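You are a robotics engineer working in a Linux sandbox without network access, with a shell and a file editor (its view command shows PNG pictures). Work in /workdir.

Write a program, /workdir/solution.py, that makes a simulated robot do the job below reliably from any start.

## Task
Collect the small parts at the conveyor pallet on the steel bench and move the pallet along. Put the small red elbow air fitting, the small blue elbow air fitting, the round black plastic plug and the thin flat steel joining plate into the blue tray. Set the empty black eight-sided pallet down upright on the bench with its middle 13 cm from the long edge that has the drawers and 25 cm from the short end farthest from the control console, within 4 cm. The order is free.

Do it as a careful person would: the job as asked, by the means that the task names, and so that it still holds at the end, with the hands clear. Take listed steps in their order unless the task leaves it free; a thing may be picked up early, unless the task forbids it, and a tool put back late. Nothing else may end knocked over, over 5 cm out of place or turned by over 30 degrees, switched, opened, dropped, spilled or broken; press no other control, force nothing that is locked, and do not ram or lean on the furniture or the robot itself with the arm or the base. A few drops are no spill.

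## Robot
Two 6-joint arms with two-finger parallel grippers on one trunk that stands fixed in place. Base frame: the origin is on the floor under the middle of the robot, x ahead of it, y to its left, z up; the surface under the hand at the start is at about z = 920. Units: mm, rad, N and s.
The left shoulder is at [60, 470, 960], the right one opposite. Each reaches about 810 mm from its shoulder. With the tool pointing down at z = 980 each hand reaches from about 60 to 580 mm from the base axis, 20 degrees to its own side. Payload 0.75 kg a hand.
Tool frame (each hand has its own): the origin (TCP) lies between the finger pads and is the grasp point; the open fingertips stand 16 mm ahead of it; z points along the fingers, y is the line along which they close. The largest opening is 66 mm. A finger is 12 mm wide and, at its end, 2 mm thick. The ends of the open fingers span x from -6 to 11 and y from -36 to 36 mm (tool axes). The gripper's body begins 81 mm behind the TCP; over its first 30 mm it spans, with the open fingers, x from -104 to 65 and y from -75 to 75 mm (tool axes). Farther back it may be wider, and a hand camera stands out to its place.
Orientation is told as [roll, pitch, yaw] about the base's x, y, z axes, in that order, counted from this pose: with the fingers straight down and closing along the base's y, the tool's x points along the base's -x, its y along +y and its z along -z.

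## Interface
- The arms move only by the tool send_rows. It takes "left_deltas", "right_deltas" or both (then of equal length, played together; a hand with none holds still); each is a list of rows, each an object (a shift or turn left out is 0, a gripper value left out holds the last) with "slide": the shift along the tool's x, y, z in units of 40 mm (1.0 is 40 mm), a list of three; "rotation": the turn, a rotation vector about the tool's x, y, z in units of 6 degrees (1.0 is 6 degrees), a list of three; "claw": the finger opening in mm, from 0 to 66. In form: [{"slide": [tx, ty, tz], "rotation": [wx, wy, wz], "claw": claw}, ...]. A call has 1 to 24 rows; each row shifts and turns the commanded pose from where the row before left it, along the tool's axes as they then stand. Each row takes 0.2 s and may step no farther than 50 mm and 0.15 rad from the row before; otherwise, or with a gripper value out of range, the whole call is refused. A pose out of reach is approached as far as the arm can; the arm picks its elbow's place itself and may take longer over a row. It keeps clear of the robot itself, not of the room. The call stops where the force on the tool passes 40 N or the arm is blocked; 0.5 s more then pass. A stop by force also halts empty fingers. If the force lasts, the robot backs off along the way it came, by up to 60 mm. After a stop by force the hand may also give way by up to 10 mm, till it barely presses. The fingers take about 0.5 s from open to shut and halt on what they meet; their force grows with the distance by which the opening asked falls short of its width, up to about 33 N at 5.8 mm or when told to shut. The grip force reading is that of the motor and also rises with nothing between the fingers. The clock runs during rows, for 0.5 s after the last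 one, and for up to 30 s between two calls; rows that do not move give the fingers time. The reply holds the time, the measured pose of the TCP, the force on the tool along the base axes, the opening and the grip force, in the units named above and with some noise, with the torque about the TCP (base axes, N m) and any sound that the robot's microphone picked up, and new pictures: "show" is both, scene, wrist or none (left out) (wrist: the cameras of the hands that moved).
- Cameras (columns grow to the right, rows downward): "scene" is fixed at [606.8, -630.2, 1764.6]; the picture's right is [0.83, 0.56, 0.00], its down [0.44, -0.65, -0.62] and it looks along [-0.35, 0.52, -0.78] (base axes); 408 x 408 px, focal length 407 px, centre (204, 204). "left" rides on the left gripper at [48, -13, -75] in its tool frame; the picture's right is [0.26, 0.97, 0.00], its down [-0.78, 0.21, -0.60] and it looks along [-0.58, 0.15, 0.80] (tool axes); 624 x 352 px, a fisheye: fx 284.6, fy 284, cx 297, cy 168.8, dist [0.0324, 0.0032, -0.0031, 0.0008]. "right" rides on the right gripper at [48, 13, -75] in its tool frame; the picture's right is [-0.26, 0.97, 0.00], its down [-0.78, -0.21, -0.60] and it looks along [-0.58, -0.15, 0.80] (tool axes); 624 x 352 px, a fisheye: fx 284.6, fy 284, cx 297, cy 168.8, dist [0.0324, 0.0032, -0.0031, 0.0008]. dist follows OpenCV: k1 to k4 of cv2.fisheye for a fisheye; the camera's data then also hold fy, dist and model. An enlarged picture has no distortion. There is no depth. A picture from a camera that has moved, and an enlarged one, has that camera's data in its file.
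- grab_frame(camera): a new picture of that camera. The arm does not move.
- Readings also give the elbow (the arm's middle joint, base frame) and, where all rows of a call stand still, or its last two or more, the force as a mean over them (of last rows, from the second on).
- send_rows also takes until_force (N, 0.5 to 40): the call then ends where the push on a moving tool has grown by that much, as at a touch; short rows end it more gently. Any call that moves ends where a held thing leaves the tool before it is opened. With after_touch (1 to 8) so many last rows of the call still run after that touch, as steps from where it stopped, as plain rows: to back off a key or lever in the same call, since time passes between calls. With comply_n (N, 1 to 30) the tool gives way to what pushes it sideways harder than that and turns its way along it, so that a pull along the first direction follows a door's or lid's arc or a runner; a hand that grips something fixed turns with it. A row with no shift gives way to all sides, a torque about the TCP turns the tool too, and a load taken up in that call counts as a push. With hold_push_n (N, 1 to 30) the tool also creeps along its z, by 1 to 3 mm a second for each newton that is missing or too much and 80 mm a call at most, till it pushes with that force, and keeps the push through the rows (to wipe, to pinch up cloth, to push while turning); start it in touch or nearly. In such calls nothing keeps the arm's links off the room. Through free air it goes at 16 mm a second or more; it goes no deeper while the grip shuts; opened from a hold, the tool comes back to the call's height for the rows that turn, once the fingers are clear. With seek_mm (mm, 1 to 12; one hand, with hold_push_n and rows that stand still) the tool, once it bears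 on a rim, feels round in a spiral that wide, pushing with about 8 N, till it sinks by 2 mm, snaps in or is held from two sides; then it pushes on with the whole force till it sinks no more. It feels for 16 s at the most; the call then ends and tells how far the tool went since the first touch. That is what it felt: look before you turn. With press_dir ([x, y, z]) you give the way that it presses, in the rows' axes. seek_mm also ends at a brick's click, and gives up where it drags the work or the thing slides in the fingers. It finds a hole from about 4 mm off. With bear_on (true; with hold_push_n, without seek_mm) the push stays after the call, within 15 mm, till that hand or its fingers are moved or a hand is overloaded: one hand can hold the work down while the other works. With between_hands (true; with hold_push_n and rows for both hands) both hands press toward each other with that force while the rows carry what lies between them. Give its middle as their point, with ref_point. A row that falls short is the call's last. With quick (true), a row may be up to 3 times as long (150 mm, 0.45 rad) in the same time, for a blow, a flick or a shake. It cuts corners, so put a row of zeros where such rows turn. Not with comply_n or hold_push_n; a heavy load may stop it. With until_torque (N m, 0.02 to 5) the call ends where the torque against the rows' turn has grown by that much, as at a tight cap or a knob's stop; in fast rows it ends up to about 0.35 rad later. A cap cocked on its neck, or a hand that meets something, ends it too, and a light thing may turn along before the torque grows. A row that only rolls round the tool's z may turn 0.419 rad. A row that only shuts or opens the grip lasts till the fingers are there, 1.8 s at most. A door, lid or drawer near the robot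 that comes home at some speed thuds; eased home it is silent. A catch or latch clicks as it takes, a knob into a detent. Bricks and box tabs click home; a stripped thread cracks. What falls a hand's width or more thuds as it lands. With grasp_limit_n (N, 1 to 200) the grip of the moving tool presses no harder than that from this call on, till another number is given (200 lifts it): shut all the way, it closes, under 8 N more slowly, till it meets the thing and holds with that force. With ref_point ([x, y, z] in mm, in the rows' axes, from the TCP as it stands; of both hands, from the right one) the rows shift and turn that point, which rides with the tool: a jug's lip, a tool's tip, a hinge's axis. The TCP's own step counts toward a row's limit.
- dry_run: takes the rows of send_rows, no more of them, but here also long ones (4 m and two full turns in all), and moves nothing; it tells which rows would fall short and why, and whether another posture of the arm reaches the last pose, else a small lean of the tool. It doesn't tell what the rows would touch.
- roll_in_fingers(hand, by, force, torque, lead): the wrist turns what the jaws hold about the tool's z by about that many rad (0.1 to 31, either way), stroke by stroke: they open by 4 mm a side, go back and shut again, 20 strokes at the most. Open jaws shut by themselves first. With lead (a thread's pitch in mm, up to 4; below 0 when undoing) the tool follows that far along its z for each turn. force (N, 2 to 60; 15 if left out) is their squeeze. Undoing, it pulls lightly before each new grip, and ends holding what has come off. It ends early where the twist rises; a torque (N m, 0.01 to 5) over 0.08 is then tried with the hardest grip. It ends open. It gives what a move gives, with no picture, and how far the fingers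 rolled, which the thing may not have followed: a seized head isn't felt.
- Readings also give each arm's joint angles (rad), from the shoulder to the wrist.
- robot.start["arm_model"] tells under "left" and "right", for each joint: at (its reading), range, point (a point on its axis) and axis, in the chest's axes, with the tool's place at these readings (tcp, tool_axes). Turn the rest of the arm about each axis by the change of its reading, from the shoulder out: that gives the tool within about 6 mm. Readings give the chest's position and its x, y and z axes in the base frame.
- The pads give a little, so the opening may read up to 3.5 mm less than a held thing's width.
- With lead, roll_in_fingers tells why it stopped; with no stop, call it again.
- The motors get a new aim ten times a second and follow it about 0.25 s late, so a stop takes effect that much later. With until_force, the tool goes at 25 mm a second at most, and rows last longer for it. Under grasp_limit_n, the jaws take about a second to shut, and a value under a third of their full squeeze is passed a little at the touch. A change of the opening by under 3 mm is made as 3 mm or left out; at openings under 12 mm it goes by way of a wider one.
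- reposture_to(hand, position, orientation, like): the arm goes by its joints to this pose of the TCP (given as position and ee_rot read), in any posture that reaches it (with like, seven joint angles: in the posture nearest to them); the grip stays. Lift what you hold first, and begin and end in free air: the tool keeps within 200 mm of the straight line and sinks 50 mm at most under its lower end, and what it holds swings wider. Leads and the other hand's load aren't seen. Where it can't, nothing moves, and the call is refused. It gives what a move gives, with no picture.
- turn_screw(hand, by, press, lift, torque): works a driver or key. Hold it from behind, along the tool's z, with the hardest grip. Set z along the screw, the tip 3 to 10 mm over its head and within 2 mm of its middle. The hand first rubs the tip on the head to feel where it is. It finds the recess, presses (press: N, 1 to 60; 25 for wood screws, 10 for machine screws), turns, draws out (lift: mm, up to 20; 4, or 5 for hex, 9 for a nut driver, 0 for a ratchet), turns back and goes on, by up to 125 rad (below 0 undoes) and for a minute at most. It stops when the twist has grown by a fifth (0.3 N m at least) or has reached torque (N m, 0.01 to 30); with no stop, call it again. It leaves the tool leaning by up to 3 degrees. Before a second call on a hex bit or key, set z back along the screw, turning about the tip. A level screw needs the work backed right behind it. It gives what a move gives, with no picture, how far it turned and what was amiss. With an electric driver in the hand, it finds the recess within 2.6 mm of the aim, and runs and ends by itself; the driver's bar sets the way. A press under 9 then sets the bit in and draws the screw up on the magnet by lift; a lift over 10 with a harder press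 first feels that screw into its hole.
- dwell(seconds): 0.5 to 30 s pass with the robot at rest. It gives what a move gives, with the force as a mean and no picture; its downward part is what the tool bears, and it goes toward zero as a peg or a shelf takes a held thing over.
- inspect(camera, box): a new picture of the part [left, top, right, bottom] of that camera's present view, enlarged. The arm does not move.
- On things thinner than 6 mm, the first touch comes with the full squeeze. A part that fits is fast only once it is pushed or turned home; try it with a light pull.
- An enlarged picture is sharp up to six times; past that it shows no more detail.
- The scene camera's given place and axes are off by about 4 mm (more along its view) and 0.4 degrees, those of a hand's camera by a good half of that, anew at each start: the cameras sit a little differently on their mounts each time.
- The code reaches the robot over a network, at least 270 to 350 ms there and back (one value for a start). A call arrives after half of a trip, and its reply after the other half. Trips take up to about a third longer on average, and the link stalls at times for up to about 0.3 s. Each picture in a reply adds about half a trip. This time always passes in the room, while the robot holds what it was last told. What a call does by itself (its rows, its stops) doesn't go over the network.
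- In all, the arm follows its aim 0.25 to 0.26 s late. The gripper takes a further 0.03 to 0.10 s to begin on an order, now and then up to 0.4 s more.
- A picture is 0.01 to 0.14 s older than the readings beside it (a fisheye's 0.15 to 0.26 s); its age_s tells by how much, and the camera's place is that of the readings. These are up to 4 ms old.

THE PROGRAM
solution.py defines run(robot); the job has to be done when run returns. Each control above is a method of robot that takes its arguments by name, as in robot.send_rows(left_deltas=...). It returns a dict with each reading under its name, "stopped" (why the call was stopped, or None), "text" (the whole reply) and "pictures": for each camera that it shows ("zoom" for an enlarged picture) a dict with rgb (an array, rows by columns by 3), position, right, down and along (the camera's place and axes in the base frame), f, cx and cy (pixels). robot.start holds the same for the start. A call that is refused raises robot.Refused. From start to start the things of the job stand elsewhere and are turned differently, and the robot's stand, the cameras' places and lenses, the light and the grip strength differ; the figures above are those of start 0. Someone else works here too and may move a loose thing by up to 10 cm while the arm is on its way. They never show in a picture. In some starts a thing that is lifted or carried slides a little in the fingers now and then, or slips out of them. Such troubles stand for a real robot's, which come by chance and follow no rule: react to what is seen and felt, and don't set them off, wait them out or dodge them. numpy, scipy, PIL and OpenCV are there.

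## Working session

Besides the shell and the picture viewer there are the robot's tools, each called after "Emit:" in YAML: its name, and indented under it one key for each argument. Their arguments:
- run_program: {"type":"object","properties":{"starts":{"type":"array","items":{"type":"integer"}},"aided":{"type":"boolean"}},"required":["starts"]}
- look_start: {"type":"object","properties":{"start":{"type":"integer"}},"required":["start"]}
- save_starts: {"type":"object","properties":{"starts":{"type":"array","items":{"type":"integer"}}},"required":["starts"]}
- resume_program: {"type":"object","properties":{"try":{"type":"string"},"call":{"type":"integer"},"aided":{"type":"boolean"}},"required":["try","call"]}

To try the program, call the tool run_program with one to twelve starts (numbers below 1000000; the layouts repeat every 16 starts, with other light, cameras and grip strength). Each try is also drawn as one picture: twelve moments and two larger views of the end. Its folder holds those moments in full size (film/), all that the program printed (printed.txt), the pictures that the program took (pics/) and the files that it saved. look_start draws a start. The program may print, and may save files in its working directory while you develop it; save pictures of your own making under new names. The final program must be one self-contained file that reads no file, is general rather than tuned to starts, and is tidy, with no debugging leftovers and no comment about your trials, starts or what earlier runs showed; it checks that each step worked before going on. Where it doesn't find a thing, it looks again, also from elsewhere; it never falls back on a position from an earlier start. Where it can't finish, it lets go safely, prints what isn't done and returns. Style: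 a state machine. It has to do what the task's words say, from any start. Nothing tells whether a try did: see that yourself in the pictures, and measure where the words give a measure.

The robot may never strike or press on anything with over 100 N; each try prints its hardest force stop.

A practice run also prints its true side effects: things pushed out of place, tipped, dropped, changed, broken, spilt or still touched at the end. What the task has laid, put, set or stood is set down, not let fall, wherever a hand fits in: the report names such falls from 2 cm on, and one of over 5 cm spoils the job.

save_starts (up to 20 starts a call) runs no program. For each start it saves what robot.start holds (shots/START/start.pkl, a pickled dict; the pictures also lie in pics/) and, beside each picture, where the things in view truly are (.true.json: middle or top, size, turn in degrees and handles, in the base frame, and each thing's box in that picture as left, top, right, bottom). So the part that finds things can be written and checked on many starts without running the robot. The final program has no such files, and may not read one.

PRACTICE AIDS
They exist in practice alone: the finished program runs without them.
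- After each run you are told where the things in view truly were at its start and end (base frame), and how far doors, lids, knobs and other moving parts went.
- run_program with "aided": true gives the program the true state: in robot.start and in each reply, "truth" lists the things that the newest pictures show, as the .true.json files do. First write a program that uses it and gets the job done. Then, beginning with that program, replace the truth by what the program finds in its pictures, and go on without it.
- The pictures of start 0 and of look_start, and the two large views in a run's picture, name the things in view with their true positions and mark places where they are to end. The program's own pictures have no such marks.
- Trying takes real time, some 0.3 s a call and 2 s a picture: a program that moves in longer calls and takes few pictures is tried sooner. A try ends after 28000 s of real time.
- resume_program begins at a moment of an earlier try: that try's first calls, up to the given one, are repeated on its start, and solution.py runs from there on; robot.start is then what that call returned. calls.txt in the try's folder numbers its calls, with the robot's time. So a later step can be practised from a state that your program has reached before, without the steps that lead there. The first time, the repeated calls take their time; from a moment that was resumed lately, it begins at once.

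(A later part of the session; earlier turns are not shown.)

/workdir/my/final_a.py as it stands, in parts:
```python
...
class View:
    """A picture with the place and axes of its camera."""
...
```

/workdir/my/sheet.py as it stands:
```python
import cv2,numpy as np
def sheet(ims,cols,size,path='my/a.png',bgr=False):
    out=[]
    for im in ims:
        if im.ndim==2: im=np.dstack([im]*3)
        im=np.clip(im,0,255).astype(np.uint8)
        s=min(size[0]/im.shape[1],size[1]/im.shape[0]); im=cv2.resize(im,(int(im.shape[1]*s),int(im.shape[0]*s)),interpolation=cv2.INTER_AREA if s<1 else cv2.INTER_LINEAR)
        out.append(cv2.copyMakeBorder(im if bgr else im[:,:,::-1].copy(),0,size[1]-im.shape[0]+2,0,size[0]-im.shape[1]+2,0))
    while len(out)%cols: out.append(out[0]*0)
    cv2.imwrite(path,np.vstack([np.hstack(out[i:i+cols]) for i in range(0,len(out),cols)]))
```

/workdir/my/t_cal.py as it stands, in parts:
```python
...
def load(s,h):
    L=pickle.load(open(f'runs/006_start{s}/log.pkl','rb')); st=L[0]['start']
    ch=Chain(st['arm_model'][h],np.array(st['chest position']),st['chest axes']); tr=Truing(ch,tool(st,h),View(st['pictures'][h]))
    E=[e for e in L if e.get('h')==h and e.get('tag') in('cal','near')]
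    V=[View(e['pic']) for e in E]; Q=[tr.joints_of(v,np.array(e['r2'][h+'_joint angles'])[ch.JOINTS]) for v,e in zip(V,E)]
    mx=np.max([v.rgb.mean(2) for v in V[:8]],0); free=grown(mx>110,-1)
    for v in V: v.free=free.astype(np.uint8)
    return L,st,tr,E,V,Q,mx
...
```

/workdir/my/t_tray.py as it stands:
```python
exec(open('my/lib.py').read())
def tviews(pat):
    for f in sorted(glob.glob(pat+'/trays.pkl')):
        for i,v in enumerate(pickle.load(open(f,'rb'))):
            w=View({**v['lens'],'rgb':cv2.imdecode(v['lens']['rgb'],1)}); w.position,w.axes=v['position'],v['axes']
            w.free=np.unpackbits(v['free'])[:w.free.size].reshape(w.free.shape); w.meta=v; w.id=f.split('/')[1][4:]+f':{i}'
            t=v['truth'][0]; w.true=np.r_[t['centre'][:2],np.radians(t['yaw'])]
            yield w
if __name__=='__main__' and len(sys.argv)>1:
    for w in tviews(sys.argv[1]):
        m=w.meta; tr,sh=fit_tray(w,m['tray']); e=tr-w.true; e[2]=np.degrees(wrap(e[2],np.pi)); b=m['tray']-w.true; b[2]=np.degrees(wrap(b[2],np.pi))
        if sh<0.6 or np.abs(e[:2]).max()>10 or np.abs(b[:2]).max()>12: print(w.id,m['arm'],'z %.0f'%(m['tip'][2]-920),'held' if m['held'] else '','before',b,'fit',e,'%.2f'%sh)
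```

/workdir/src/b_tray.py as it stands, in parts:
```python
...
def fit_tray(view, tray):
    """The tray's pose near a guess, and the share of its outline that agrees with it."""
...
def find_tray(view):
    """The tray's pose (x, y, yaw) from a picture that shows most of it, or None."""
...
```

```bash
cd /workdir; cat src/f_arm.py src/g_things.py
```

```text
# ---------------------------------------------------------------- an arm

class Trouble(Exception):
    """A step did not work."""


WRIST = 200.0       # from the TCP back to the wrist's middle
TOUCH = 14.0        # an upward force that is more than the joints' friction
FINGER_HULL = np.array([[-5, -3, 19], [13, -3, 19], [13, 5, 19], [-12, -4, -62], [21, 30, -38],
                        [27, 60, -45], [-10, 90, -62], [-30, 50, -74]], float)


def posture(yaw, lean=(0.0, 0.0)):
    """The tool turned by yaw, its fingers leaning along a level vector (rad)."""
    return turn([lean[1], -lean[0], 0.0]) @ turn(UP * yaw) @ FINGERS_DOWN


def attitude(rot):
    """Yaw and lean of an orientation: the inverse of posture."""
    lean = heading(bearing(rot[:, 2])) * np.arccos(np.clip(-rot[2, 2], -1, 1))
    return bearing(-(turn([-lean[1], lean[0], 0.0]) @ rot)[:, 0]), lean


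@cache
def hand_points(opening):
    """Points on the fingers, the gripper's body and its camera, from the fingertips' middle."""
    fingers = [[x, side * (opening / 2 + out), z] for side in (-1, 1) for x in (-1, 4, 9)
               for z, thick in ((16, 2), (8, 6), (0, 10), (-10, 15), (-22, 21), (-36, 44))
               for out in (0, thick / 2, thick)]
    body = [[x, y, -81] for x in np.linspace(-104, 65, 14) for y in np.linspace(-75, 75, 13)]
    camera = [[x, y, -62] for x in (35, 50, 65) for y in np.linspace(-36, 36, 7)]
    return np.array(fingers + body + camera, float) - TIP


def enlarge(robot, camera, whole, pixel, half):
    """An enlarged picture of a square that is kept within the camera's whole picture."""
    size = np.array(whole.free.shape[::-1])
    half = min(half, size.min() / 2)
    pixel = np.clip(pixel, half, size - half)
    box = [int(v) for v in np.r_[pixel - half, pixel + half]]
    return View(robot.inspect(camera=camera, box=box)['pictures']['zoom'])


class Arm:
    """One arm. Poses are true ones: the middle of the fingertips, and the tool's axes."""

    def __init__(self, robot, name):
        start = robot.start
        self.robot, self.name = robot, name
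        self.side = 1 if name == 'left' else -1
        self.chain = Chain(start['arm_model'][name], start['chest position'], start['chest axes'])
        self.shoulder = self.chain.points[1]
        self.whole = View(start['pictures'][name])
        self.command = self.reading(start)
        self.truing = Truing(self.chain, self.command, self.whole)
        self.trued = self.parked = False
        self.held = None            # the width of what the fingers hold
        self.note(start)

    # ---- readings

    def reading(self, reply):
        rot = Rotation.from_euler('xyz', reply[self.name + '_ee_rot']).as_matrix()
        return np.array(reply[self.name + '_position'], float), rot @ FINGERS_DOWN

    def note(self, reply):
        """Takes in a reply's readings, and checks that what was held still is."""
        told = np.array(reply[self.name + '_joint angles'])[Chain.JOINTS]
        exact = self.chain.inverse(*self.reading(reply), told)
        self.joints = told if exact is None else exact
        self.width = reply[self.name + '_grip_width']
        self.push = reply[self.name + '_ft_force'][2]
        position, self.rot = self.truing.tool(self.joints)
        self.tip = position + self.rot @ TIP
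        if reply['stopped']:
            self.command = self.reading(reply)
        if self.held and self.width < 0.5 * self.held:
            self.held = None
            raise Trouble('it slipped out of the fingers')

    def rest(self):
        """Waits till the hand is still."""
        for _ in range(4):
            before = self.tip
            self.note(self.robot.dwell(seconds=0.5))
            if np.linalg.norm(self.tip - before) < 0.6:
                break

    def view(self, point=None, reach=0.0):
        """The camera's whole picture, or an enlarged one of what lies within reach of a point."""
        self.rest()
        if point is None:
            view = View(self.robot.grab_frame(camera=self.name)['pictures'][self.name])
        else:
            eye, axes = self.truing.camera(self.joints)
            half = self.whole.focal[0] * reach / np.linalg.norm(point - eye)
            view = enlarge(self.robot, self.name, self.whole, self.whole.pixels((point - eye) @ axes), half)
        joints = self.truing.joints_of(view, self.joints)
        self.joints = self.joints if joints is None else joints
        view.position, view.axes = self.truing.camera(self.joints)
        shift, axes = self.truing.on_mount(self.truing.errors)
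        for side in (-1, 1):
            hull = (FINGER_HULL + [0, self.width / 2, 0]) * [1, side, 1]
            pixels = np.clip(view.pixels((hull - shift) @ axes), -20000, 20000).astype(np.int32)
            cv2.fillConvexPoly(view.free, cv2.convexHull(pixels), 0)
        return view

    # ---- reach

    def outward(self, point):
        """The bearing of a point from the shoulder."""
        return bearing(point[:2] - self.shoulder[:2])

    def strain(self, tip, rot):
        """How awkward a pose is: 0 at ease, 1 or more near the arm's limits, inf beyond."""
        stretch = np.linalg.norm(tip - rot @ (TIP + [0, 0, WRIST]) - self.shoulder)
        twist = abs(wrap(bearing(rot[:, 1]) - np.pi / 2 - self.outward(tip)))
        if stretch > 592 or twist > 2.7:
            return np.inf
        return (max(0.0, stretch - 520) / 50) ** 2 + (twist / 3) ** 2

    def solve(self, tip, rot):
        """The joint readings at a true pose, or None where the arm can't take it."""
        out = self.outward(tip)
        guess = [-self.side * out, 0.3, 1.3, 0.0, 1.4, self.side * wrap(attitude(rot)[0] - out)]
        true = self.chain.inverse(tip - rot @ TIP, rot, guess)
        if true is None:
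            return None
        joints = true - self.truing.offsets(self.truing.lever(true), self.truing.errors)
        low, high = self.chain.limits.T
        return joints if np.all((joints > low + 0.05) & (joints < high - 0.05)) else None

    def order(self, tip, rot):
        """The pose to command for a true pose."""
        joints = self.solve(tip, rot)
        if joints is None:
            raise Trouble(f'the {self.name} arm does not reach {np.round(tip)}')
        return self.chain.forward(joints)[:2]

    def viewpoint(self, point, distance, twist):
        """A pose, leaning no more than it must, from which the camera sees a point clearly."""
        out = self.outward(point)
        for lean in np.arange(0.0, 0.85, 0.1):
            rot = posture(out + twist, lean * heading(out))
            tip = point - rot @ [-30, 0, distance]
            tip[2] = max(tip[2], BENCH + SAFE)
            if self.strain(tip, rot) < 0.6 and self.solve(tip, rot) is not None:
                return tip, rot
        return None

    # ---- motion

    def between(self, first, last, pace):
        """Poses along the straight way from one pose to another, the wrist turning the open way."""
        ends = []
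        for position, rot in (first, last):
            yaw, lean = attitude(rot)
            out = self.outward(position)
            ends.append(np.r_[position, out + wrap(yaw - out), lean])
        change = ends[1] - ends[0]
        count = max(np.linalg.norm(change[:3]) / pace, (abs(change[3]) + np.linalg.norm(change[4:])) * 185 / pace, 1)
        return [(p[:3], posture(p[3], p[4:])) for p in np.linspace(*ends, int(np.ceil(count)) + 1)[1:]]

    def send(self, orders, **more):
        """Plays commanded poses as rows. Gives False if the robot stopped on the way."""
        for first in range(0, len(orders), 24):
            poses = [self.command] + orders[first:first + 24]
            rows = [{'slide': (now.T @ (position - here) / 40).tolist(),
                     'rotation': (np.degrees(now.T @ turn_between(now, rot)) / 6).tolist(), **more}
                    for (here, now), (position, rot) in zip(poses, poses[1:])]
            reply = self.robot.send_rows(**{self.name + '_deltas': rows})
            self.command = poses[-1]
            self.note(reply)
            if reply['stopped']:
                return False
        return True

    def follow(self, poses, pace=24.0):
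        """Goes through true poses. Joint friction can pass for a touch, so one stop is no block."""
        self.parked = False
        orders = [self.order(*pose) for pose in poses]
        for _ in range(5):
            before = self.tip
            legs = zip([self.command] + orders, orders)
            if self.send([pose for first, last in legs for pose in self.between(first, last, pace)]):
                return
            if pace < 10 and np.linalg.norm(self.tip - before) < 8:
                break
            nearest = np.argmin([np.linalg.norm(order[0] - self.command[0]) for order in orders])
            orders, pace = orders[nearest:], min(pace, 9.0)
        raise Trouble(f'the {self.name} arm is blocked')

    def rise(self, height=SAFE):
        """Draws the hand up, and in as far as its reach demands, till the tips are this high."""
        if self.tip[2] > BENCH + height - 12:
            return
        tip = at(self.tip, height)
        while self.strain(tip, self.rot) > 2 and np.linalg.norm(tip[:2] - self.tip[:2]) < 50:
            tip[:2] -= 8 * heading(self.outward(tip))
        self.follow([(self.tip + 0.35 * (tip[2] - self.tip[2]) * UP, self.rot), (tip, self.rot)])

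    def travel(self, tip, rot):
        """Goes to a pose by a way that passes over everything on the bench."""
        self.rise()
        self.follow([(tip, rot)])

    def park(self):
        """Takes the arm to its own side, out of the other's way and out of the scene camera's view."""
        if not self.parked:
            out = self.side * 0.8
            self.rise()
            self.follow([(at(self.shoulder[:2] + 240 * heading(out / 4), 220), posture(out / 4)),
                         (at(self.shoulder[:2] + 230 * heading(out), 220), posture(out))])
            self.parked = True

    def nudge(self, shift, rot):
        """Shifts the command by a small vector and turns it by what is missing to rot."""
        twist = turn_between(self.rot, rot)
        twist *= 0.7 * min(1.0, 0.1 / (np.linalg.norm(twist) + 1e-9))
        position, now = self.command
        turned = turn(twist) @ now
        return self.send([(position + shift + (now - turned) @ TIP, turned)])

    def settle(self, tip, rot, within=0.8):
        """Takes out what the soft joints leave of a move. The hand may stay high, but not sink much."""
        for _ in range(8):
            error = tip - self.tip
            error[2] = error[2] - 4 if error[2] > 9 else 0.0
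            if np.linalg.norm(error) < within and np.linalg.norm(turn_between(self.rot, rot)) < 0.025:
                break
            self.nudge(np.clip(0.8 * error, -15, 15), rot)

    def hoist(self, poses, sag):
        """Goes through poses, aiming higher by the joints' sag. Gives the sag as it turned out."""
        for _ in range(4):
            self.follow([(tip + sag * UP, rot) for tip, rot in poses], 15.0)
            poses = poses[-1:]
            low = poses[0][0][2] - self.tip[2]
            sag = np.clip(sag + 0.8 * low, -10, 45)
            if low < 4:
                break
        return sag

    def glide(self, poses, sag):
        """Lifts a load to the first pose and carries it through the others, two at a time."""
        sag = max(sag, self.hoist(poses[:1], 10.0))
        for first in range(1, len(poses), 2):
            sag = self.hoist(poses[first:first + 2], sag)

    def lower(self, tip, rot):
        """Goes down to a pose, or till the hand is lightly borne. Gives the height that is left.

        A bent arm is stiff and feels a touch. A stretched one is soft, and only stays behind.
        """
        lost = 0.0
        for _ in range(35):
            error = tip - self.tip
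            if error[2] > -0.8 or lost > 19:
                break
            step = np.clip(-0.6 * error[2], 2.5, 10.0)
            before = self.tip[2]
            went = self.nudge(np.r_[np.clip(0.5 * error[:2], -2, 2), -step], rot)
            sunk = before - self.tip[2]
            if not went or (self.push > TOUCH and sunk < 0.5 * step):
                break
            lost = lost + step - sunk if sunk < 0.2 * step else 0.0
        left = self.tip[2] - tip[2]
        for _ in range(4):
            if self.push > TOUCH:
                self.nudge(2.0 * UP, rot)
        return left

    def ease(self):
        """Takes the push off what the hand bears on: draws up till the hand begins to follow."""
        floor = self.tip[2]
        for _ in range(10):
            if self.tip[2] > floor + 1.0 or not self.nudge(3.0 * UP, self.rot):
                break

    def fingers(self, opening):
        """Opens or shuts the fingers. A stop by force halts them, so they may have to be told again."""
        self.held = None
        for _ in range(3):
            if self.send([self.command], claw=float(min(opening, OPEN))):
                break


# ---------------------------------------------------------------- the things and their grips

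# place and angle (of the closing line) in the thing's axes; contact and tips are heights
Grip = namedtuple('Grip', 'place angle width opening contact tips rolls cost')
Hold = namedtuple('Hold', 'tip rot lean roll grip')
LEANS = (0.0, 0.1, -0.1, 0.2, -0.2, 0.3, -0.3, 0.45, -0.45, 0.6, -0.6, 0.75, -0.75)
ROLLS = (0.0, 0.12, -0.12)
SLIDE = 11.0        # a thing may slide this far out of the fingers and still be held, if it is as tall


class Thing:
    """A thing of the job, with what is known of it."""

    def __init__(self, name, shape, sure, grips, bulk, steps, stiff, in_tray=None):
        self.name, self.shape, self.grips = name, shape, grips
        self.sure = sure        # least score of a match in a hand's picture
        self.bulk = bulk        # points that bound it
        self.steps = steps      # (radius, top) of cylinders that hold it
        self.stiff = stiff      # cost of gripping it, or setting it down, aslant
        self.in_tray = in_tray  # its shape against the tray's blue, if that is another
        self.pose = None        # x, y, yaw, hand
        self.base = 0.0         # height of what it lies on
        self.leads = []         # places where it may be
        self.missed = []        # turns of the hand with which a grip has failed
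        self.done = False

    def points(self):
        """The points that bound it, where it lies."""
        xy = to_world(self.pose, self.bulk[:, :2] * [1, self.pose[3]])
        return np.c_[xy, BENCH + self.base + self.bulk[:, 2]]

    def move(self, first, last):
        """Notes that the hand took it from one hold to another."""
        swing = last.rot @ first.rot.T
        middle = last.tip + swing @ (at(self.pose, self.base) - first.tip)
        self.pose = np.r_[middle[:2], self.pose[2] + attitude(last.rot)[0] - attitude(first.rot)[0], self.pose[3]]
        self.base, self.leads = 0.0, [middle[:2]]

    def holds(self):
        """The ways to grip it where it lies, each with its cost."""
        for grip, flip, lean in product(self.grips, (0, np.pi), LEANS):
            place = to_world(self.pose, np.multiply(grip.place, [1, self.pose[3]]))
            yaw = self.pose[2] + self.pose[3] * grip.angle + np.pi / 2 + flip
            for roll in grip.rolls:
                rot = hand_turn(yaw, lean, roll)
                tips = grip.tips + 4.7 * abs(np.sin(lean)) + 0.5 * grip.width * abs(roll)
                tip = at(place, self.base + grip.contact) + rot[:, 2] * (grip.contact - max(tips, 1)) / -rot[2, 2]
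                tip[2] = BENCH + self.base + tips
                misses = sum(np.sum(rot * missed) > 2.85 for missed in self.missed)
                cost = grip.cost + self.stiff * abs(lean) + 8 * abs(roll) + 0.8 * misses
                yield cost, Hold(tip, rot, lean, roll, grip)


def hand_turn(yaw, lean, roll):
    """The tool leaning about its closing line, and that line rolled out of the level."""
    return posture(yaw, lean * heading(yaw) + roll * heading(yaw + np.pi / 2))


def make_fitting(name, colour, in_tray=None):
    shape = fitting_shape([brassy, colour])
    grips = [Grip((0.5, 7.5), 0.0, 26.0, 44.0, 7.3, 2.5, ROLLS, 0.0),
             Grip((-6.5, -0.2), np.pi / 2, 30.5, 48.0, 7.3, 2.5, ROLLS, 0.4)]
    return Thing(name, shape, 0.5, grips, shape.points[::200, :3], [(20, 15)], 1.5, in_tray)


def make_plug():
    shape = plug_shape()
    grips = [Grip((0, 0), angle, 23.3, 42.0, 3.0, -1.5, ROLLS, 0.0) for angle in np.arange(0, np.pi, 0.2)]
    return Thing('the plastic plug', shape, 0.68, grips, shape.points[::150, :3], [(13, 6)], 3.0)


def make_plate():
    shape = plate_shape()
    grips = [Grip((0, along), 0.0, 22.0, 40.0, 2.0, -3.0, [0.0], abs(along) / 8) for along in (0, -16, 16)]
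    grips.append(Grip((0, 0), np.pi / 2, 60.0, OPEN, 2.0, -3.0, [0.0], 5.0))
    return Thing('the joining plate', shape, 0.58, grips, shape.points[::150, :3] * [1, 1, 0], [(32, 3)], 4.0,
                 plate_in_tray_shape())


def make_pallet():
    """It is gripped by its boss, whose coned top leads the barely open fingers in between the studs."""
    grips = [Grip((0, 0), np.radians(angle), 34.0, 37.0, 49.5, 45.0, [0.0], 0.0) for angle in (45, 105, 165)]
    bulk = np.array([np.r_[77 * heading(angle), 0] for angle in np.arange(0, 2 * np.pi, 0.2)])
    return Thing('the pallet', pallet_shape(), 0.33, grips, bulk, [(76, 30), (42, 52), (17, 64)], 5.0)


class Bench:
    """What stands on the bench, and plans that keep clear of it."""

    def __init__(self):
        self.pallet = make_pallet()
        self.rider = make_fitting('the red fitting', reddish)     # the part that comes on the pallet
        blue = make_fitting('the blue fitting', bluish, fitting_shape([lone_brass]))
        self.plate = make_plate()
        self.parts = [make_plug(), self.plate, blue, self.rider]
        self.things = self.parts + [self.pallet]
        self.tray = None
        self.goal = None        # where the pallet belongs

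    def support(self, thing, xy):
        """The height of what a thing would lie on at this place."""
        if thing is not self.pallet and self.pallet.pose is not None:
            away = np.linalg.norm(xy[:2] - self.pallet.pose[:2])
            for radius, top in reversed(self.pallet.steps):
                if away < radius:
                    return float(top)
        return 0.0

    def matches(self, view, thing, centre, reach, count=1):
        """What looks like the thing within reach of a centre: (score, pose, base), best first."""
        guises = [(thing.shape, 0.0)]
        if thing is not self.pallet:
            if thing.in_tray and tray_depth(self.tray, centre) > -reach:
                guises.append((thing.in_tray, 0.0))
            if thing is self.rider and self.pallet.pose is not None:
                away = np.linalg.norm(centre[:2] - self.pallet.pose[:2])
                guises += [(thing.shape, top) for radius, top in self.pallet.steps if away < radius + 1.5 * reach]
        found = []
        for shape, base in guises:
            for score, pose in shape.search(view, centre, reach, base, count):
                fitting = shape is thing.shape or tray_depth(self.tray, pose) > 0
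                if fitting and self.support(thing, pose) == base:
                    found.append((score, pose, base))
        return ranked(found)

    def move_tray(self, tray):
        """Notes the tray's new pose. What lies in it has gone along."""
        tray[2] = self.tray[2] + wrap(tray[2] - self.tray[2], np.pi)
        for part in self.parts:
            if part.done:
                part.pose[:2] = to_world(tray, to_local(self.tray, part.pose))
                part.leads = [part.pose[:2].copy()]
        self.tray = tray

    def arrived(self, thing):
        """Whether a thing is where it belongs. The plate is long enough to lie with an end on the rim."""
        if thing is self.pallet:
            return np.linalg.norm(thing.pose[:2] - self.goal) < 14
        if thing is self.plate:
            return tray_depth(self.tray, thing.points()).min() > 2
        return thing.base == 0 and tray_depth(self.tray, thing.pose) > 5

    def shortfall(self, points, margin, moved, above=0.0):
        """By how much points must rise to clear the tray's wall and the other things."""
        tops = np.where(np.abs(tray_depth(self.tray, points) - 2) < 3 + margin, 22.0, -np.inf)
        for thing in self.things:
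            if thing is not moved and thing.pose is not None:
                away = np.linalg.norm(points[:, :2] - thing.pose[:2], axis=1)
                for radius, top in thing.steps:
                    if thing.base + top > above:
                        tops = np.where(away < radius + margin, np.maximum(tops, thing.base + top), tops)
        return (BENCH + tops + margin - points[:, 2]).max()

    def choose(self, arm, thing, options, above=0.0):
        """The cheapest of these holds that the arm reaches with room for the hand, or None."""
        costed = []
        for cost, hold in options:
            cost += arm.strain(hold.tip + HOVER * UP, hold.rot)
            if np.isfinite(cost):
                costed.append((cost, hold))
        costed.sort(key=lambda option: option[0])
        for margin, limit in ((8, 2.5), (4, 6.0), (1, np.inf)):
            for cost, hold in costed:
                if cost > limit:
                    break
                own = hand_points(hold.grip.opening)
                hand = own @ hold.rot.T + hold.tip
                if (hand[own[:, 2] < -60, 2].min() > BENCH + 10 + margin
                        and self.shortfall(hand, margin, thing, above) <= 0
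                        and all(arm.solve(hold.tip + lift * UP, hold.rot) is not None for lift in (0, HOVER))):
                    return hold
        return None

    def plan_grip(self, arm, thing):
        """How the hand grips a thing."""
        return self.choose(arm, thing, thing.holds(), thing.base)

    def plan_tray(self, arm, thing, hold):
        """How the hand that holds a part sets it down on a free place in the tray."""
        load = (thing.points() - hold.tip) @ hold.rot
        ends = np.array([[x, y * hold.grip.opening / 2, 0] for x in (-5, 5) for y in (-1, 1)])
        others = [part.pose[:2] for part in self.parts if part is not thing and part.pose is not None]
        grid = product(*[np.linspace(33 - half, half - 33, int(half / 12)) for half in TRAY_HALF])
        options = []
        for spot in to_world(self.tray, list(grid)):
            room = min([np.linalg.norm(spot - other) for other in others] + [np.inf])
            if room < 55:
                continue
            cost = np.linalg.norm(spot - thing.pose[:2]) / 400 + max(0, 80 - room) / 40
            for twist, lean in product((0, 0.6, -0.6, 1.2, -1.2, np.pi - 0.6, 0.6 - np.pi), LEANS):
                rot = hand_turn(arm.outward(spot) + twist, lean, hold.roll)
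                turned = load @ rot.T
                tip = np.r_[spot - turned[:, :2].mean(axis=0), BENCH + TRAY_FLOOR]
                tip[2] -= min(turned[:, 2].min(), (ends @ rot.T)[:, 2].min())
                depth = tray_depth(self.tray, turned + tip).min()
                if depth > 12:
                    options.append((cost + max(0, 35 - depth) / 20 + 2 * thing.stiff * abs(lean - hold.lean),
                                    hold._replace(tip=tip, rot=rot, lean=lean)))
        return self.choose(arm, thing, options)

    def plan_goal(self, arm, hold):
        """How the hand that holds the pallet sets it down at its goal, turned as little as will do."""
        options = []
        for angle in np.arange(-1.5, 1.6, 0.25):
            swing = turn(UP * angle)
            tip = at(self.goal, 0) + swing @ (hold.tip - at(self.pallet.pose, 0))
            options.append((2 * abs(angle), hold._replace(tip=tip, rot=swing @ hold.rot)))
        return self.choose(arm, self.pallet, options)

    def plan_way(self, arm, thing, hold, end):
        """Poses that carry a thing from one hold to another, low but clear of all in between."""
        load = (thing.points() - hold.tip) @ hold.rot
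        slid = load + [0, 0, min(SLIDE, thing.steps[-1][1])]
        points = np.vstack([slid, hand_points(hold.grip.width)])
        least = 14.0 if thing is self.pallet else 30.0
        level = [(at(each.tip, 0), each.rot) for each in (hold, end)]
        poses = [level[0]] + arm.between(*level, 14.0)
        lifts = [max(least - (load @ rot.T)[:, 2].min(), self.shortfall(points @ rot.T + tip, 16, thing))
                 for tip, rot in poses]
        return [(tip + lift * UP, rot) for (tip, rot), lift in zip(poses, maximum_filter1d(lifts, 3))]
```

```bash
cd /workdir; cat src/h_job.py
```

```text
# ---------------------------------------------------------------- the job

# Poses for learning an arm's errors: distance from the shoulder, swing from the tray's
# bearing, height of the fingertips, twist and lean of the hand.
SURVEY = [(330, 0.0, 240, 0.0, 0.0), (420, 0.35, 150, -0.9, 0.0), (470, 0.1, 125, 0.0, 0.0),
          (540, 0.0, 145, 0.9, 0.3), (380, -0.2, 135, 1.0, 0.0), (560, 0.15, 125, -0.7, 0.3),
          (360, 0.5, 125, -0.6, 0.0), (500, 0.05, 215, 0.4, 0.3)]
# Places and yaws of the left hand (mirrored for the right) over the bare bench and near its corner.
FINGER_VIEWS = [(320, 390, 0.0), (340, 330, 0.3), (390, 400, -0.3), (420, 340, 0.6), (320, 300, -0.6)]
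CORNER_VIEWS = [(280, 420, 0.3), (300, 480, -0.9), (260, 470, -0.3), (280, 560, -0.3), (280, 680, -0.3)]
# Places that cover the bench in a search.
PLACES = [np.array([x, y], float) for x in (340, 470, 600) for y in range(-450, 400, 135)]
GOAL = np.array([130.0, -250.0])    # from the corner of the drawers' edge and the far short end
TRIES = 6                           # at each step


class Job:
    """The state machine. Each state is a method that gives the next one."""

    def __init__(self, robot):
        self.robot = robot
        self.arms = [Arm(robot, 'left'), Arm(robot, 'right')]
        self.arm = self.left = self.arms[0]
        self.bench = Bench()
        self.thing = self.hold = None
        self.unchecked = False      # something was moved since all things were last seen
        self.tries = Counter()

    def run(self):
        state = self.choose
        while state:
            try:
                state = state()
            except (Trouble, self.robot.Refused) as trouble:
                print(f'{state.__name__}: {trouble}')
                if state == self.finish:
                    break
                state = self.recover if state != self.recover or self.may('recovery') else self.finish

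    def may(self, task, most=TRIES):
        """Counts a try at a task, and tells whether it is still allowed."""
        self.tries[task] += 1
        return self.tries[task] <= most

    def use(self, arm):
        """Gives an arm the bench for itself."""
        for other in self.arms:
            if other is not arm:
                self.arm = other
                other.park()
        self.arm = arm
        return arm

    def arm_for(self, place):
        """Gives the bench to the arm that is nearer to a place."""
        return self.use(min(self.arms, key=lambda arm: np.linalg.norm(place[:2] - arm.shoulder[:2])))

    def let_go(self):
        """Opens the fingers no wider than there is room for, and draws the hand up."""
        arm = self.arm
        arm.fingers(max(arm.width, self.hold.grip.opening) if self.hold else OPEN)
        arm.rise()
        arm.fingers(OPEN)
        self.hold = None

    def scene(self):
        return View(self.robot.grab_frame(camera='scene')['pictures']['scene'])

    # ---- looking

    def true_up(self, arm, tray):
        """Learns an arm's errors from its fingertips and the tray. Gives the tray's pose."""
        tips = []
        for x, y, yaw in FINGER_VIEWS:
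            arm.travel(at([x, y * arm.side], SAFE), posture(yaw * arm.side))
            rays = arm.truing.fingertips(enlarge(self.robot, arm.name, arm.whole, np.array([300, 130]), 130))
            tips += [] if rays is None else [rays]
            if len(tips) == 2:
                break
        sightings = []
        for radius, swing, height, twist, lean in SURVEY:
            out = arm.outward(tray) + arm.side * swing
            arm.travel(at(arm.shoulder[:2] + radius * heading(out), height),
                       posture(out + arm.side * twist, lean * heading(out)))
            rays = tray_outline(arm.view(), tray)
            sightings.append((arm.joints, rays))
        tray, shares = arm.truing.fit(sightings, tips, tray)
        if np.sort(shares)[2] < 0.6:
            arm.truing.errors = Truing.USUAL.copy()
            raise Trouble('the views of the tray do not agree')
        arm.trued = True
        arm.rest()
        return tray

    def spot(self, thing, place, reach):
        """Looks for a thing about a place with the hand's camera. Gives its pose and base, or None."""
        bench = self.bench
        height = thing.shape.level + bench.support(thing, place)
        view = self.arm.view(at(place, height), reach + thing.shape.radius)
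        if thing is bench.rider:
            for score, pose, _ in bench.matches(view, bench.pallet, place, reach + 40):
                if score > bench.pallet.sure:
                    bench.pallet.pose = pose
        for score, pose, base in bench.matches(view, thing, place, reach)[:1]:
            expected = thing.pose is not None and np.linalg.norm(pose[:2] - thing.pose[:2]) < 10
            if score > (0.8 if expected else 1.0) * thing.sure:
                return pose, base
        return None

    def look(self, thing, place, distance, twist, reach):
        """Takes the nearer hand's camera to a place and looks for a thing there."""
        arm = self.arm_for(place)
        height = thing.shape.level + self.bench.support(thing, place)
        pose = arm.viewpoint(at(place, height), distance, twist)
        if pose is None:
            return None
        arm.travel(*pose)
        return self.spot(thing, place, reach)

    def confirm(self, thing, place):
        """Takes a place as the thing's only when a look from another side finds it there too."""
        for twist in (0.0, 0.7, -0.7):
            seen = self.look(thing, place, 140, twist, 75)
            if seen is None:
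                return False
            if np.linalg.norm(seen[0][:2] - place) < 20:
                thing.pose, thing.base = seen
                return True
            place = seen[0][:2]
        return False

    def scan(self, things):
        """Gets leads to things from the scene camera."""
        self.use(None)
        whole, tiles = self.scene(), []
        for centre in map(np.array, product((370.0, 560.0), range(-420, 400, 180))):
            pixel = whole.project(at(centre, 10))
            half = 150 * whole.focal[0] / np.linalg.norm(at(centre, 10) - whole.position)
            if np.abs(pixel - whole.centre).max() < 1.25 * whole.centre[0]:
                tiles.append((centre, enlarge(self.robot, 'scene', whole, pixel, half)))
        for thing in things:
            thing.leads = []
            for score, pose, _ in ranked(match for centre, view in tiles
                                         for match in self.bench.matches(view, thing, centre, 110, 2)):
                if score > 0.7 * thing.sure and all(np.linalg.norm(pose[:2] - lead) > 40 for lead in thing.leads):
                    thing.leads.append(pose[:2])
            del thing.leads[3:]

    def leads(self, thing):
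        """Places to look for a thing: the likely ones, then what wider and wider searches show."""
        last = thing.leads[0] if thing.leads else self.bench.tray[:2]
        yield from thing.leads
        for twist in (-0.6, 1.2) if thing.leads else ():
            seen = self.look(thing, last, 230, twist, 130)
            if seen:
                yield seen[0][:2]
        self.scan([thing])
        yield from thing.leads
        for place in sorted(PLACES, key=lambda each: np.linalg.norm(each - last) + 300 * (each[1] * last[1] < 0)):
            seen = self.look(thing, place, 210, -0.4, 110)
            if seen:
                yield seen[0][:2]

    def find(self, thing):
        """Measures where a thing is. A vain search of the whole bench counts as three tries."""
        if not any(self.confirm(thing, place) for place in self.leads(thing)):
            self.tries[thing] += 2
            raise Trouble(f'{thing.name} is not to be found')
        thing.leads = [thing.pose[:2]]

    def track_tray(self):
        """Brings the tray's pose up to date, in case someone has moved it."""
        view = self.arm.view()
        tray, share = fit_tray(view, self.bench.tray)
        if share < 0.6:
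            again = find_tray(self.scene())
            if again is None:
                return
            tray, share = fit_tray(view, again)
            tray = tray if share > 0.6 else again
        self.bench.move_tray(tray)

    # ---- states

    def choose(self):
        """Takes up the first step that is still to do."""
        bench = self.bench
        if bench.tray is None:
            return self.locate_tray if self.may('tray') else self.finish
        if bench.goal is None and self.may('goal'):
            return self.measure_goal
        if self.may('survey', 1):
            return self.survey
        for thing in bench.parts if bench.goal is None else bench.things:
            if not thing.done and self.may(thing):
                self.thing = thing
                return self.search
        return self.review if self.unchecked else self.finish

    def locate_tray(self):
        """Finds the tray, and with its help the true poses of both arms."""
        self.use(None)
        tray = find_tray(self.scene())
        for arm in self.arms:
            if tray is None:
                self.use(arm).travel(at([300, 130 * arm.side], 260), posture(-0.6 * arm.side))
                tray = find_tray(arm.view())
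        if tray is None:
            raise Trouble('the tray is not to be seen')
        for arm in reversed(self.arms):
            if not arm.trued:
                tray = self.true_up(self.use(arm), tray)
        self.bench.tray = tray
        return self.choose

    def measure_goal(self):
        """Finds the pallet's goal. The console is to the robot's right, so the far short end is the left one."""
        arm, goals = self.use(self.left), []
        for x, y, yaw in CORNER_VIEWS:
            arm.travel(at([x, y], 245), posture(yaw))
            corner = bench_corner(arm.view(), np.array([430.0, 370.0]))
            if corner is not None:
                goal = to_world(corner, GOAL)
                for other in goals:
                    if np.linalg.norm(goal - other) < 20:
                        self.bench.goal = (goal + other) / 2
                        return self.choose
                goals.append(goal)
        raise Trouble("the bench's corner is not to be seen")

    def survey(self):
        """Finds all things, so that the hands keep clear of them. The pallet comes first: it bears a part."""
        bench = self.bench
        self.scan(bench.things)
        self.find(bench.pallet)
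        bench.rider.leads.insert(0, bench.pallet.pose[:2])
        for part in reversed(bench.parts):
            self.find(part)
        return self.choose

    def search(self):
        """Finds the thing. If it is where it belongs, it is done."""
        thing = self.thing
        self.find(thing)
        if thing is not self.bench.pallet and tray_depth(self.bench.tray, thing.pose) > -40:
            self.track_tray()
        thing.done = self.bench.arrived(thing)
        if thing is self.bench.pallet and self.bench.rider.base > 0:
            thing.done = False
            raise Trouble('the pallet is not empty')
        return self.choose if thing.done else self.aim

    def aim(self):
        """Brings the open fingers over the thing, and measures it from there till it stays put."""
        thing, arm = self.thing, self.arm
        for _ in range(3):
            hold = self.bench.plan_grip(arm, thing)
            if hold is None:
                raise Trouble(f'there is no room to grip {thing.name}')
            over = hold.tip + HOVER * UP
            arm.rise()
            arm.follow([(over + 45 * UP - 10 * np.r_[heading(arm.outward(over)), 0], hold.rot), (over, hold.rot)])
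            arm.settle(over, hold.rot, 2.5)
            before = thing.pose
            seen = self.spot(thing, before[:2], 40)
            if seen is None:
                thing.missed.append(hold.rot)
                raise Trouble(f'{thing.name} is no longer there')
            thing.pose, thing.base = seen
            thing.leads = [thing.pose[:2]]
            same = [each for _, each in thing.holds()
                    if each.grip is hold.grip and (each.lean, each.roll) == (hold.lean, hold.roll)]
            self.hold = min(same, key=lambda each: np.linalg.norm(turn_between(each.rot, hold.rot)))
            if (np.linalg.norm(self.hold.tip - hold.tip) < 9
                    and np.linalg.norm(turn_between(self.hold.rot, hold.rot)) < 0.2):
                return self.grip
        raise Trouble(f'{thing.name} does not stay put')

    def grip(self):
        """Goes down round the thing, shuts the fingers and checks what they hold."""
        thing, arm, hold = self.thing, self.arm, self.hold
        self.unchecked = True
        thing.missed.append(hold.rot)
        arm.fingers(hold.grip.opening)
        arm.settle(hold.tip + HOVER * UP, hold.rot)
        if arm.lower(hold.tip, hold.rot) > 5 - min(hold.grip.tips, 0):
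            raise Trouble(f'the fingers came down on something beside {thing.name}')
        arm.fingers(0)
        if not -5.5 < arm.width - hold.grip.width < 3:
            raise Trouble(f'the fingers shut to {arm.width} mm on {thing.name}')
        arm.held = arm.width
        thing.missed.pop()
        self.hold = hold._replace(tip=np.r_[hold.tip[:2], max(arm.tip[2], BENCH + thing.base)])
        return self.carry

    def carry(self):
        """Carries the thing to just above the place where it belongs."""
        thing, arm, bench = self.thing, self.arm, self.bench
        for _ in range(3):
            tray = bench.tray
            end = bench.plan_goal(arm, self.hold) if thing is bench.pallet else bench.plan_tray(arm, thing, self.hold)
            if end is None:
                raise Trouble(f'the place for {thing.name} is out of reach')
            way = bench.plan_way(arm, thing, self.hold, end)
            arm.glide(way, 25.0 if thing is bench.pallet else 8.0)
            thing.move(self.hold, end)
            self.hold = end
            if thing is bench.pallet:
                return self.release
            self.track_tray()
            if np.linalg.norm(to_local(bench.tray, end.tip) - to_local(tray, end.tip)) < 15:
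                return self.release
        raise Trouble('the tray does not stay put')

    def release(self):
        """Sets the thing down and lets go of it."""
        arm, hold = self.arm, self.hold
        arm.settle(np.r_[hold.tip[:2], arm.tip[2]], hold.rot, 3.0)
        arm.lower(hold.tip - 2 * UP, hold.rot)
        if self.thing is not self.bench.pallet:
            arm.ease()      # fingers that open while they press would drag the tray
        self.let_go()
        return self.search

    def review(self):
        """Has all that is done looked at once more, since later moves may have disturbed it."""
        self.unchecked = False
        for thing in self.bench.things:
            if thing.done:
                thing.done = False
                self.tries[thing] -= 1
        return self.choose

    def recover(self):
        """After a trouble: sets down what the hand may hold, and clears the hand from the bench."""
        arm = self.arm
        if self.hold:
            self.thing.leads = [arm.tip[:2]] + self.thing.leads[:1]
        if arm.held:
            arm.lower(at(arm.tip, 0), arm.rot)
        self.let_go()
        return self.choose

    def finish(self):
        """Tells what is not done, and parks the arms."""
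        missing = [thing.name for thing in self.bench.things if not thing.done]
        print('Not done: ' + ', '.join(missing) if missing else 'All parts are in the tray and the pallet is in place.')
        self.use(None)


def run(robot):
    Job(robot).run()
```

```bash
cd /workdir; cat my/wrap.py my/drop.py my/vw.py my/t_tray2.py my/sub.py; ls runs | tail -40; ls runs/021_start413 | head; ls runs/021_start413/pics | grep -c scene
```

```text
# ---- development wrapper
import pickle as _pk, time as _tm
_N={'the plastic plug':'plastic plug','the joining plate':'joining plate','the blue fitting':'air fitting','the red fitting':'air fitting','the pallet':'conveyor pallet'}
class _Spy:
    def __init__(s,robot): s.r=robot; s.start=robot.start; s.Refused=robot.Refused; s.n=0; s.t=0; s.truth=None; s.log=open('log.txt','w'); s.views=[]; s.zs=[]
    def __getattr__(s,name):
        def f(**k):
            r=getattr(s.r,name)(**k); s.n+=1; s.t=r.get('t',s.t)
            if r.get('truth'): s.truth=r['truth']
            if r.get('stopped'): s.say('STOP',r['stopped'][:110])
            if name=='send_rows':
                h='left' if 'left_deltas' in k else 'right'; s.last=r; s.force=r[h+'_ft_force']
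            return r
        return f
    def say(s,*a): print(f'[{s.n} {s.t:.0f}s]',*a,file=s.log,flush=True)
def run(robot):
    np.set_printoptions(precision=1,suppress=True,linewidth=200)
    spy=_Spy(robot)
    def trace(cls,name,show):
        f=getattr(cls,name)
        def g(self,*a,**k):
            try: r=f(self,*a,**k)
            except Exception as e: spy.say(name,'RAISED',repr(e)[:150]); raise
            m=show(self,a,r)
            if m is not None: spy.say(name,m)
            return r
        g.__name__=name; setattr(cls,name,g)
    def seen(j,a,r):
        if r is None: return f'{a[0].name} none at {a[1]}'
        c=[np.array(t['centre']) for t in spy.truth or [] if t['name']==_N[a[0].name]]
        return f'{a[0].name} {r[0]*[1,1,57.3,1]} base {r[1]} err {min([r[0][:2]-x[:2] for x in c],key=np.linalg.norm) if c else None}'
    def matched(b,a,r):
        spy.views.append(dict(n=spy.n,name=a[1].name,lens=a[0].lens,position=a[0].position,axes=a[0].axes,free=np.packbits(a[0].free),centre=a[2],reach=a[3])) if a[0].free.shape[0]>500 else 0
        return f'{a[1].name} {[round(float(m[0]),2) for m in r]}' if a[0].free.shape[0]>500 else None
    trace(Job,'spot',seen); trace(Bench,'matches',matched)
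    trace(Job,'scan',lambda j,a,r:{t.name:np.round(t.leads).tolist() for t in a[0]})
    trace(Truing,'fit',lambda t,a,r:f'{r[0]*[1,1,57.3]} {np.round(r[1],2).tolist()} {t.errors*np.r_[[1000]*9,1,1,1,[1000]*4]}')
    trace(Job,'measure_goal',lambda j,a,r:j.bench.goal); trace(Job,'track_tray',lambda j,a,r:j.bench.tray*[1,1,57.3])
    trace(Bench,'choose',lambda b,a,r:r and f'{r.tip} yaw {attitude(r.rot)[0]:.2f} lean {r.lean} roll {r.roll} w {r.grip.width} strain {a[0].strain(r.tip,r.rot):.1f}')
    trace(Arm,'nudge',lambda m,a,r:f'   {a[0]} -> {m.tip} f {spy.force}')
    trace(Arm,'settle',lambda m,a,r:f'{m.tip-a[0]} rot {turn_between(a[1],m.rot)*57.3}')
    trace(Arm,'lower',lambda m,a,r:f'{m.tip-a[0]} z {m.tip[2]-920:.1f} rot {turn_between(a[1],m.rot)*57.3} f {spy.force}')
    trace(Arm,'glide',lambda m,a,r:f'{m.tip-a[0][-1][0]} w {m.width} z {[int(z) for z in spy.zs]}'); trace(Bench,'plan_way',lambda b,a,r:(spy.zs.clear(),f'{[int(p[0][2]-920) for p in r[::2]]}')[1]); trace(Arm,'follow',lambda m,a,r:spy.zs.append(m.tip[2]-920))
    trace(Arm,'ease',lambda m,a,r:f'z {m.tip[2]-920:.1f}')
    trace(Arm,'fingers',lambda m,a,r:f'{a[0]:.0f} -> {m.width} at {m.tip}')
    for n in ('search','aim','grip','carry','release','recover'): trace(Job,n,lambda j,a,r:'-> '+r.__name__)
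    trace(Job,'true_up',lambda j,a,r:None); trace(Job,'locate_tray',lambda j,a,r:None)
    try: Job(spy).run()
    finally:
        for v in spy.views: v['lens']={**v['lens'],'rgb':cv2.imencode('.jpg',v['lens']['rgb'],[1,96])[1]}
        _pk.dump(spy.views,open('views.pkl','wb')); print(f'calls {spy.n} t {spy.t:.0f} cpu {_tm.process_time():.0f}')


# ---- development: drops near the tray's wall, and a record of the tray views
_glide=Arm.glide; _init=Job.__init__; _track=Job.track_tray; _fit=fit_tray; _J=[]; _dropped=set(); _TV=[]
_rng=np.random.default_rng()
def _keep(self,robot): _init(self,robot); _J.append(self)
Job.__init__=_keep
def _dropping(self,poses,sag):
    j=_J[0]; t=j.thing
    if t is j.bench.pallet or t in _dropped: return _glide(self,poses,sag)
    _dropped.add(t); d=_rng.uniform(-18,26)
    mids=[p[0]+p[1]@(j.hold.rot.T@(at(t.pose,t.base)-j.hold.tip)) for p in poses]
    deep=np.array([tray_depth(j.bench.tray,m) for m in mids]); k=int(np.argmax(deep>d))
    if k<1: return _glide(self,poses,sag)
    f=(d-deep[k-1])/(deep[k]-deep[k-1]); last=(poses[k-1][0]*(1-f)+poses[k][0]*f,poses[k][1])
    _glide(self,poses[:k]+[last],sag)
    self.fingers(self.width+8); self.rest()
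    raise Trouble(f'dropped {t.name} at depth {d:.0f}')
Arm.glide=_dropping
def _tracking(self):
    v=self.arm.view(); c=[t for t in self.robot.truth or [] if t['name']=='hub tray']
    _TV.append(dict(lens={**v.lens,'rgb':cv2.imencode('.jpg',v.lens['rgb'],[1,96])[1]},position=v.position,axes=v.axes,free=np.packbits(v.free),tray=self.bench.tray.copy(),truth=c,tip=self.arm.tip.copy(),held=self.arm.held,arm=self.arm.name))
    _pk.dump(_TV,open('trays.pkl','wb'))
    return _track(self)
Job.track_tray=_tracking
exec(open('my/lib.py').read())
def views(d,name=None,ns=None):
    for v in pickle.load(open(f'{d}/views.pkl','rb')):
        if name and name not in v['name']: continue
        if ns and v['n'] not in ns: continue
        w=View({**v['lens'],'rgb':cv2.imdecode(v['lens']['rgb'],1)}); w.position,w.axes=v['position'],v['axes']
        w.free=np.unpackbits(v['free'])[:w.free.size].reshape(w.free.shape); w.meta=v; yield w
if __name__=='__main__' and len(sys.argv)>2:
    V={v.meta['n']:v for v in views(sys.argv[1],None,[int(x) for x in sys.argv[2:]])}
    sheet([v.rgb*(0.6+0.4*v.free[...,None]) for v in V.values()],min(5,len(V)),(330,330))
exec(open('my/t_tray.py').read().split("if __name__")[0])
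rng=np.random.default_rng(0); res={True:[],False:[]}
for w in tviews(sys.argv[1]):
    ref,sh0=fit_tray(w,w.true.copy()); low=w.meta['tip'][2]<1000
    for k in range(4):
        g=w.true+np.r_[rng.uniform(30,100)*heading(rng.uniform(0,6.3)),rng.uniform(-.2,.2)]
        tr,sh=fit_tray(w,g)
        e=np.linalg.norm(to_local(tr,w.meta['tip'])-to_local(w.true,w.meta['tip']))
        res[low].append((sh>=0.6,e,sh0,np.linalg.norm(to_local(ref,w.meta['tip'])-to_local(w.true,w.meta['tip']))))
for low,r in res.items():
    r=np.array(r); ok=r[:,0]>0
    print('low' if low else 'high',len(r),'accepted',ok.sum(),'wrong accepted',np.sort(r[ok&(r[:,1]>15),1]).round(),'| from truth: share',np.percentile(r[:,2],[0,5,25,50]).round(2).tolist(),'err',np.percentile(r[:,3],[50,90,100]))
def sub(p,a,b):
    s=open(p).read(); assert s.count(a)==1,(p,a,s.count(a)); open(p,'w').write(s.replace(a,b))
F,G,H='src/f_arm.py','src/g_things.py','src/h_job.py'
013_start400
013_start401
013_start402
013_start403
013_start404
013_start405
014_start401
015_start401
016_start401
017_start401
018_start401
018_start406
018_start407
018_start408
018_start409
018_start410
018_start411
018_start49
019_start1008
019_start1025
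019_start1042
019_start1059
019_start1076
019_start1093
019_start1110
019_start1127
020_start1144
020_start1161
020_start1178
020_start1195
020_start1212
020_start1229
020_start1246
020_start1263
021_start1178
021_start1263
021_start412
021_start413
021_start414
021_start416
calls.txt
film
film.png
log.txt
pics
printed.txt
solution.py
trays.pkl
views.pkl
10
```

```bash
cd /workdir; cat my/lib.py my/t_tray.py; ls runs/021_start413/pics | grep scene; ls runs/021_start413/film; for d in runs/02[01]*; do echo $d $(ls $d/pics | grep 'scene.png'); done
```

```text
import sys,pickle,time,glob; sys.path.insert(0,'my')
for f in sorted(glob.glob('src/[a-z]_*.py')): exec(open(f).read())
from sheet import sheet
np.set_printoptions(precision=1,suppress=True,linewidth=200)
def tool(r,h): return np.array(r[h+'_position']),Rotation.from_euler('xyz',r[h+'_ee_rot']).as_matrix()@FINGERS_DOWN
def TT(t): return {x['name']+('R' if x['name']=='air fitting' and x['centre'][2]>980 else ''):x for x in t}
def asview(d):
    v=View.__new__(View); v.__dict__=d; return v
exec(open('my/lib.py').read())
def tviews(pat):
    for f in sorted(glob.glob(pat+'/trays.pkl')):
        for i,v in enumerate(pickle.load(open(f,'rb'))):
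            w=View({**v['lens'],'rgb':cv2.imdecode(v['lens']['rgb'],1)}); w.position,w.axes=v['position'],v['axes']
            w.free=np.unpackbits(v['free'])[:w.free.size].reshape(w.free.shape); w.meta=v; w.id=f.split('/')[1][4:]+f':{i}'
            t=v['truth'][0]; w.true=np.r_[t['centre'][:2],np.radians(t['yaw'])]
            yield w
if __name__=='__main__' and len(sys.argv)>1:
    for w in tviews(sys.argv[1]):
        m=w.meta; tr,sh=fit_tray(w,m['tray']); e=tr-w.true; e[2]=np.degrees(wrap(e[2],np.pi)); b=m['tray']-w.true; b[2]=np.degrees(wrap(b[2],np.pi))
        if sh<0.6 or np.abs(e[:2]).max()>10 or np.abs(b[:2]).max()>12: print(w.id,m['arm'],'z %.0f'%(m['tip'][2]-920),'held' if m['held'] else '','before',b,'fit',e,'%.2f'%sh)
000_scene.json
000_scene.png
004_scene.json
004_scene.png
111_scene.json
111_scene.png
318_scene.json
318_scene.png
463_scene.json
463_scene.png
00_0s.png
01_33s.png
02_80s.png
03_115s.png
04_227s.png
05_313s.png
06_457s.png
07_629s.png
08_761s.png
09_889s.png
10_1096s.png
11_1263s.png
runs/020_start1144 000_scene.png 004_scene.png 108_scene.png 228_scene.png 338_scene.png
runs/020_start1161 000_scene.png 006_scene.png 117_scene.png 239_scene.png 373_scene.png
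runs/020_start1178 000_scene.png 006_scene.png 114_scene.png 327_scene.png
runs/020_start1195 000_scene.png 004_scene.png 114_scene.png 238_scene.png 292_scene.png 347_scene.png
runs/020_start1212 000_scene.png 004_scene.png 109_scene.png 239_scene.png
runs/020_start1229 000_scene.png 004_scene.png 112_scene.png 226_scene.png
runs/020_start1246 000_scene.png 004_scene.png 110_scene.png 257_scene.png 262_scene.png 321_scene.png
runs/020_start1263 000_scene.png 004_scene.png 114_scene.png 228_scene.png 233_scene.png 285_scene.png 299_scene.png 480_scene.png
runs/021_start1178 000_scene.png 006_scene.png 115_scene.png 341_scene.png 453_scene.png 496_scene.png 677_scene.png
runs/021_start1263 000_scene.png 004_scene.png 113_scene.png 202_scene.png 358_scene.png 615_scene.png 624_scene.png 721_scene.png 733_scene.png 835_scene.png
runs/021_start412 000_scene.png 004_scene.png 114_scene.png 585_scene.png 701_scene.png
runs/021_start413 000_scene.png 004_scene.png 111_scene.png 318_scene.png 463_scene.png
runs/021_start414 000_scene.png 004_scene.png 109_scene.png 216_scene.png 367_scene.png 577_scene.png 705_scene.png 838_scene.png
runs/021_start416 000_scene.png 004_scene.png 111_scene.png 199_scene.png 331_scene.png 510_scene.png
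```

```bash
cd /workdir; cat > my/t_scn.py <<'E'
exec(open('my/lib.py').read())
import json
from PIL import Image
ims=[];res=[]
for d in sorted(glob.glob('runs/0[12]*')):
    fs=sorted(glob.glob(d+'/pics/*_scene.png'))
    ref=None
    for f in fs:
        j=json.load(open(f[:-3]+'json')); j['rgb']=np.array(Image.open(f).convert('RGB'))
        v=View(j); t=find_tray(v)
        if f.endswith('000_scene.png'): continue
        if ref is None: ref=t; continue
        if ref is None: continue
        t2,s2=fit_tray(v,ref.copy())
        e=None if t is None else np.linalg.norm(t[:2]-ref[:2])
        res.append((f,e,np.linalg.norm(t2[:2]-ref[:2]),s2))
        if e is None or e>4 or s2<0.8: print(f,e,np.linalg.norm(t2[:2]-ref[:2]).round(1),round(s2,2)); ims.append(v.rgb)
print(len(res)); sheet(ims[:20],5,(300,300))
E
python my/t_scn.py
```

```text
runs/011_start100/pics/243_scene.png 0.6114063986353279 0.6 0.79
runs/011_start169/pics/292_scene.png 1.602232846218265 1.6 0.78
runs/011_start169/pics/356_scene.png 1.8550374193636434 1.9 0.79
runs/011_start24/pics/325_scene.png 1.1920602374300704 1.2 0.79
runs/012_start272/pics/234_scene.png 0.6405711064276085 0.6 0.79
runs/013_start401/pics/277_scene.png 56.38693289088316 56.4 0.99
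248
```

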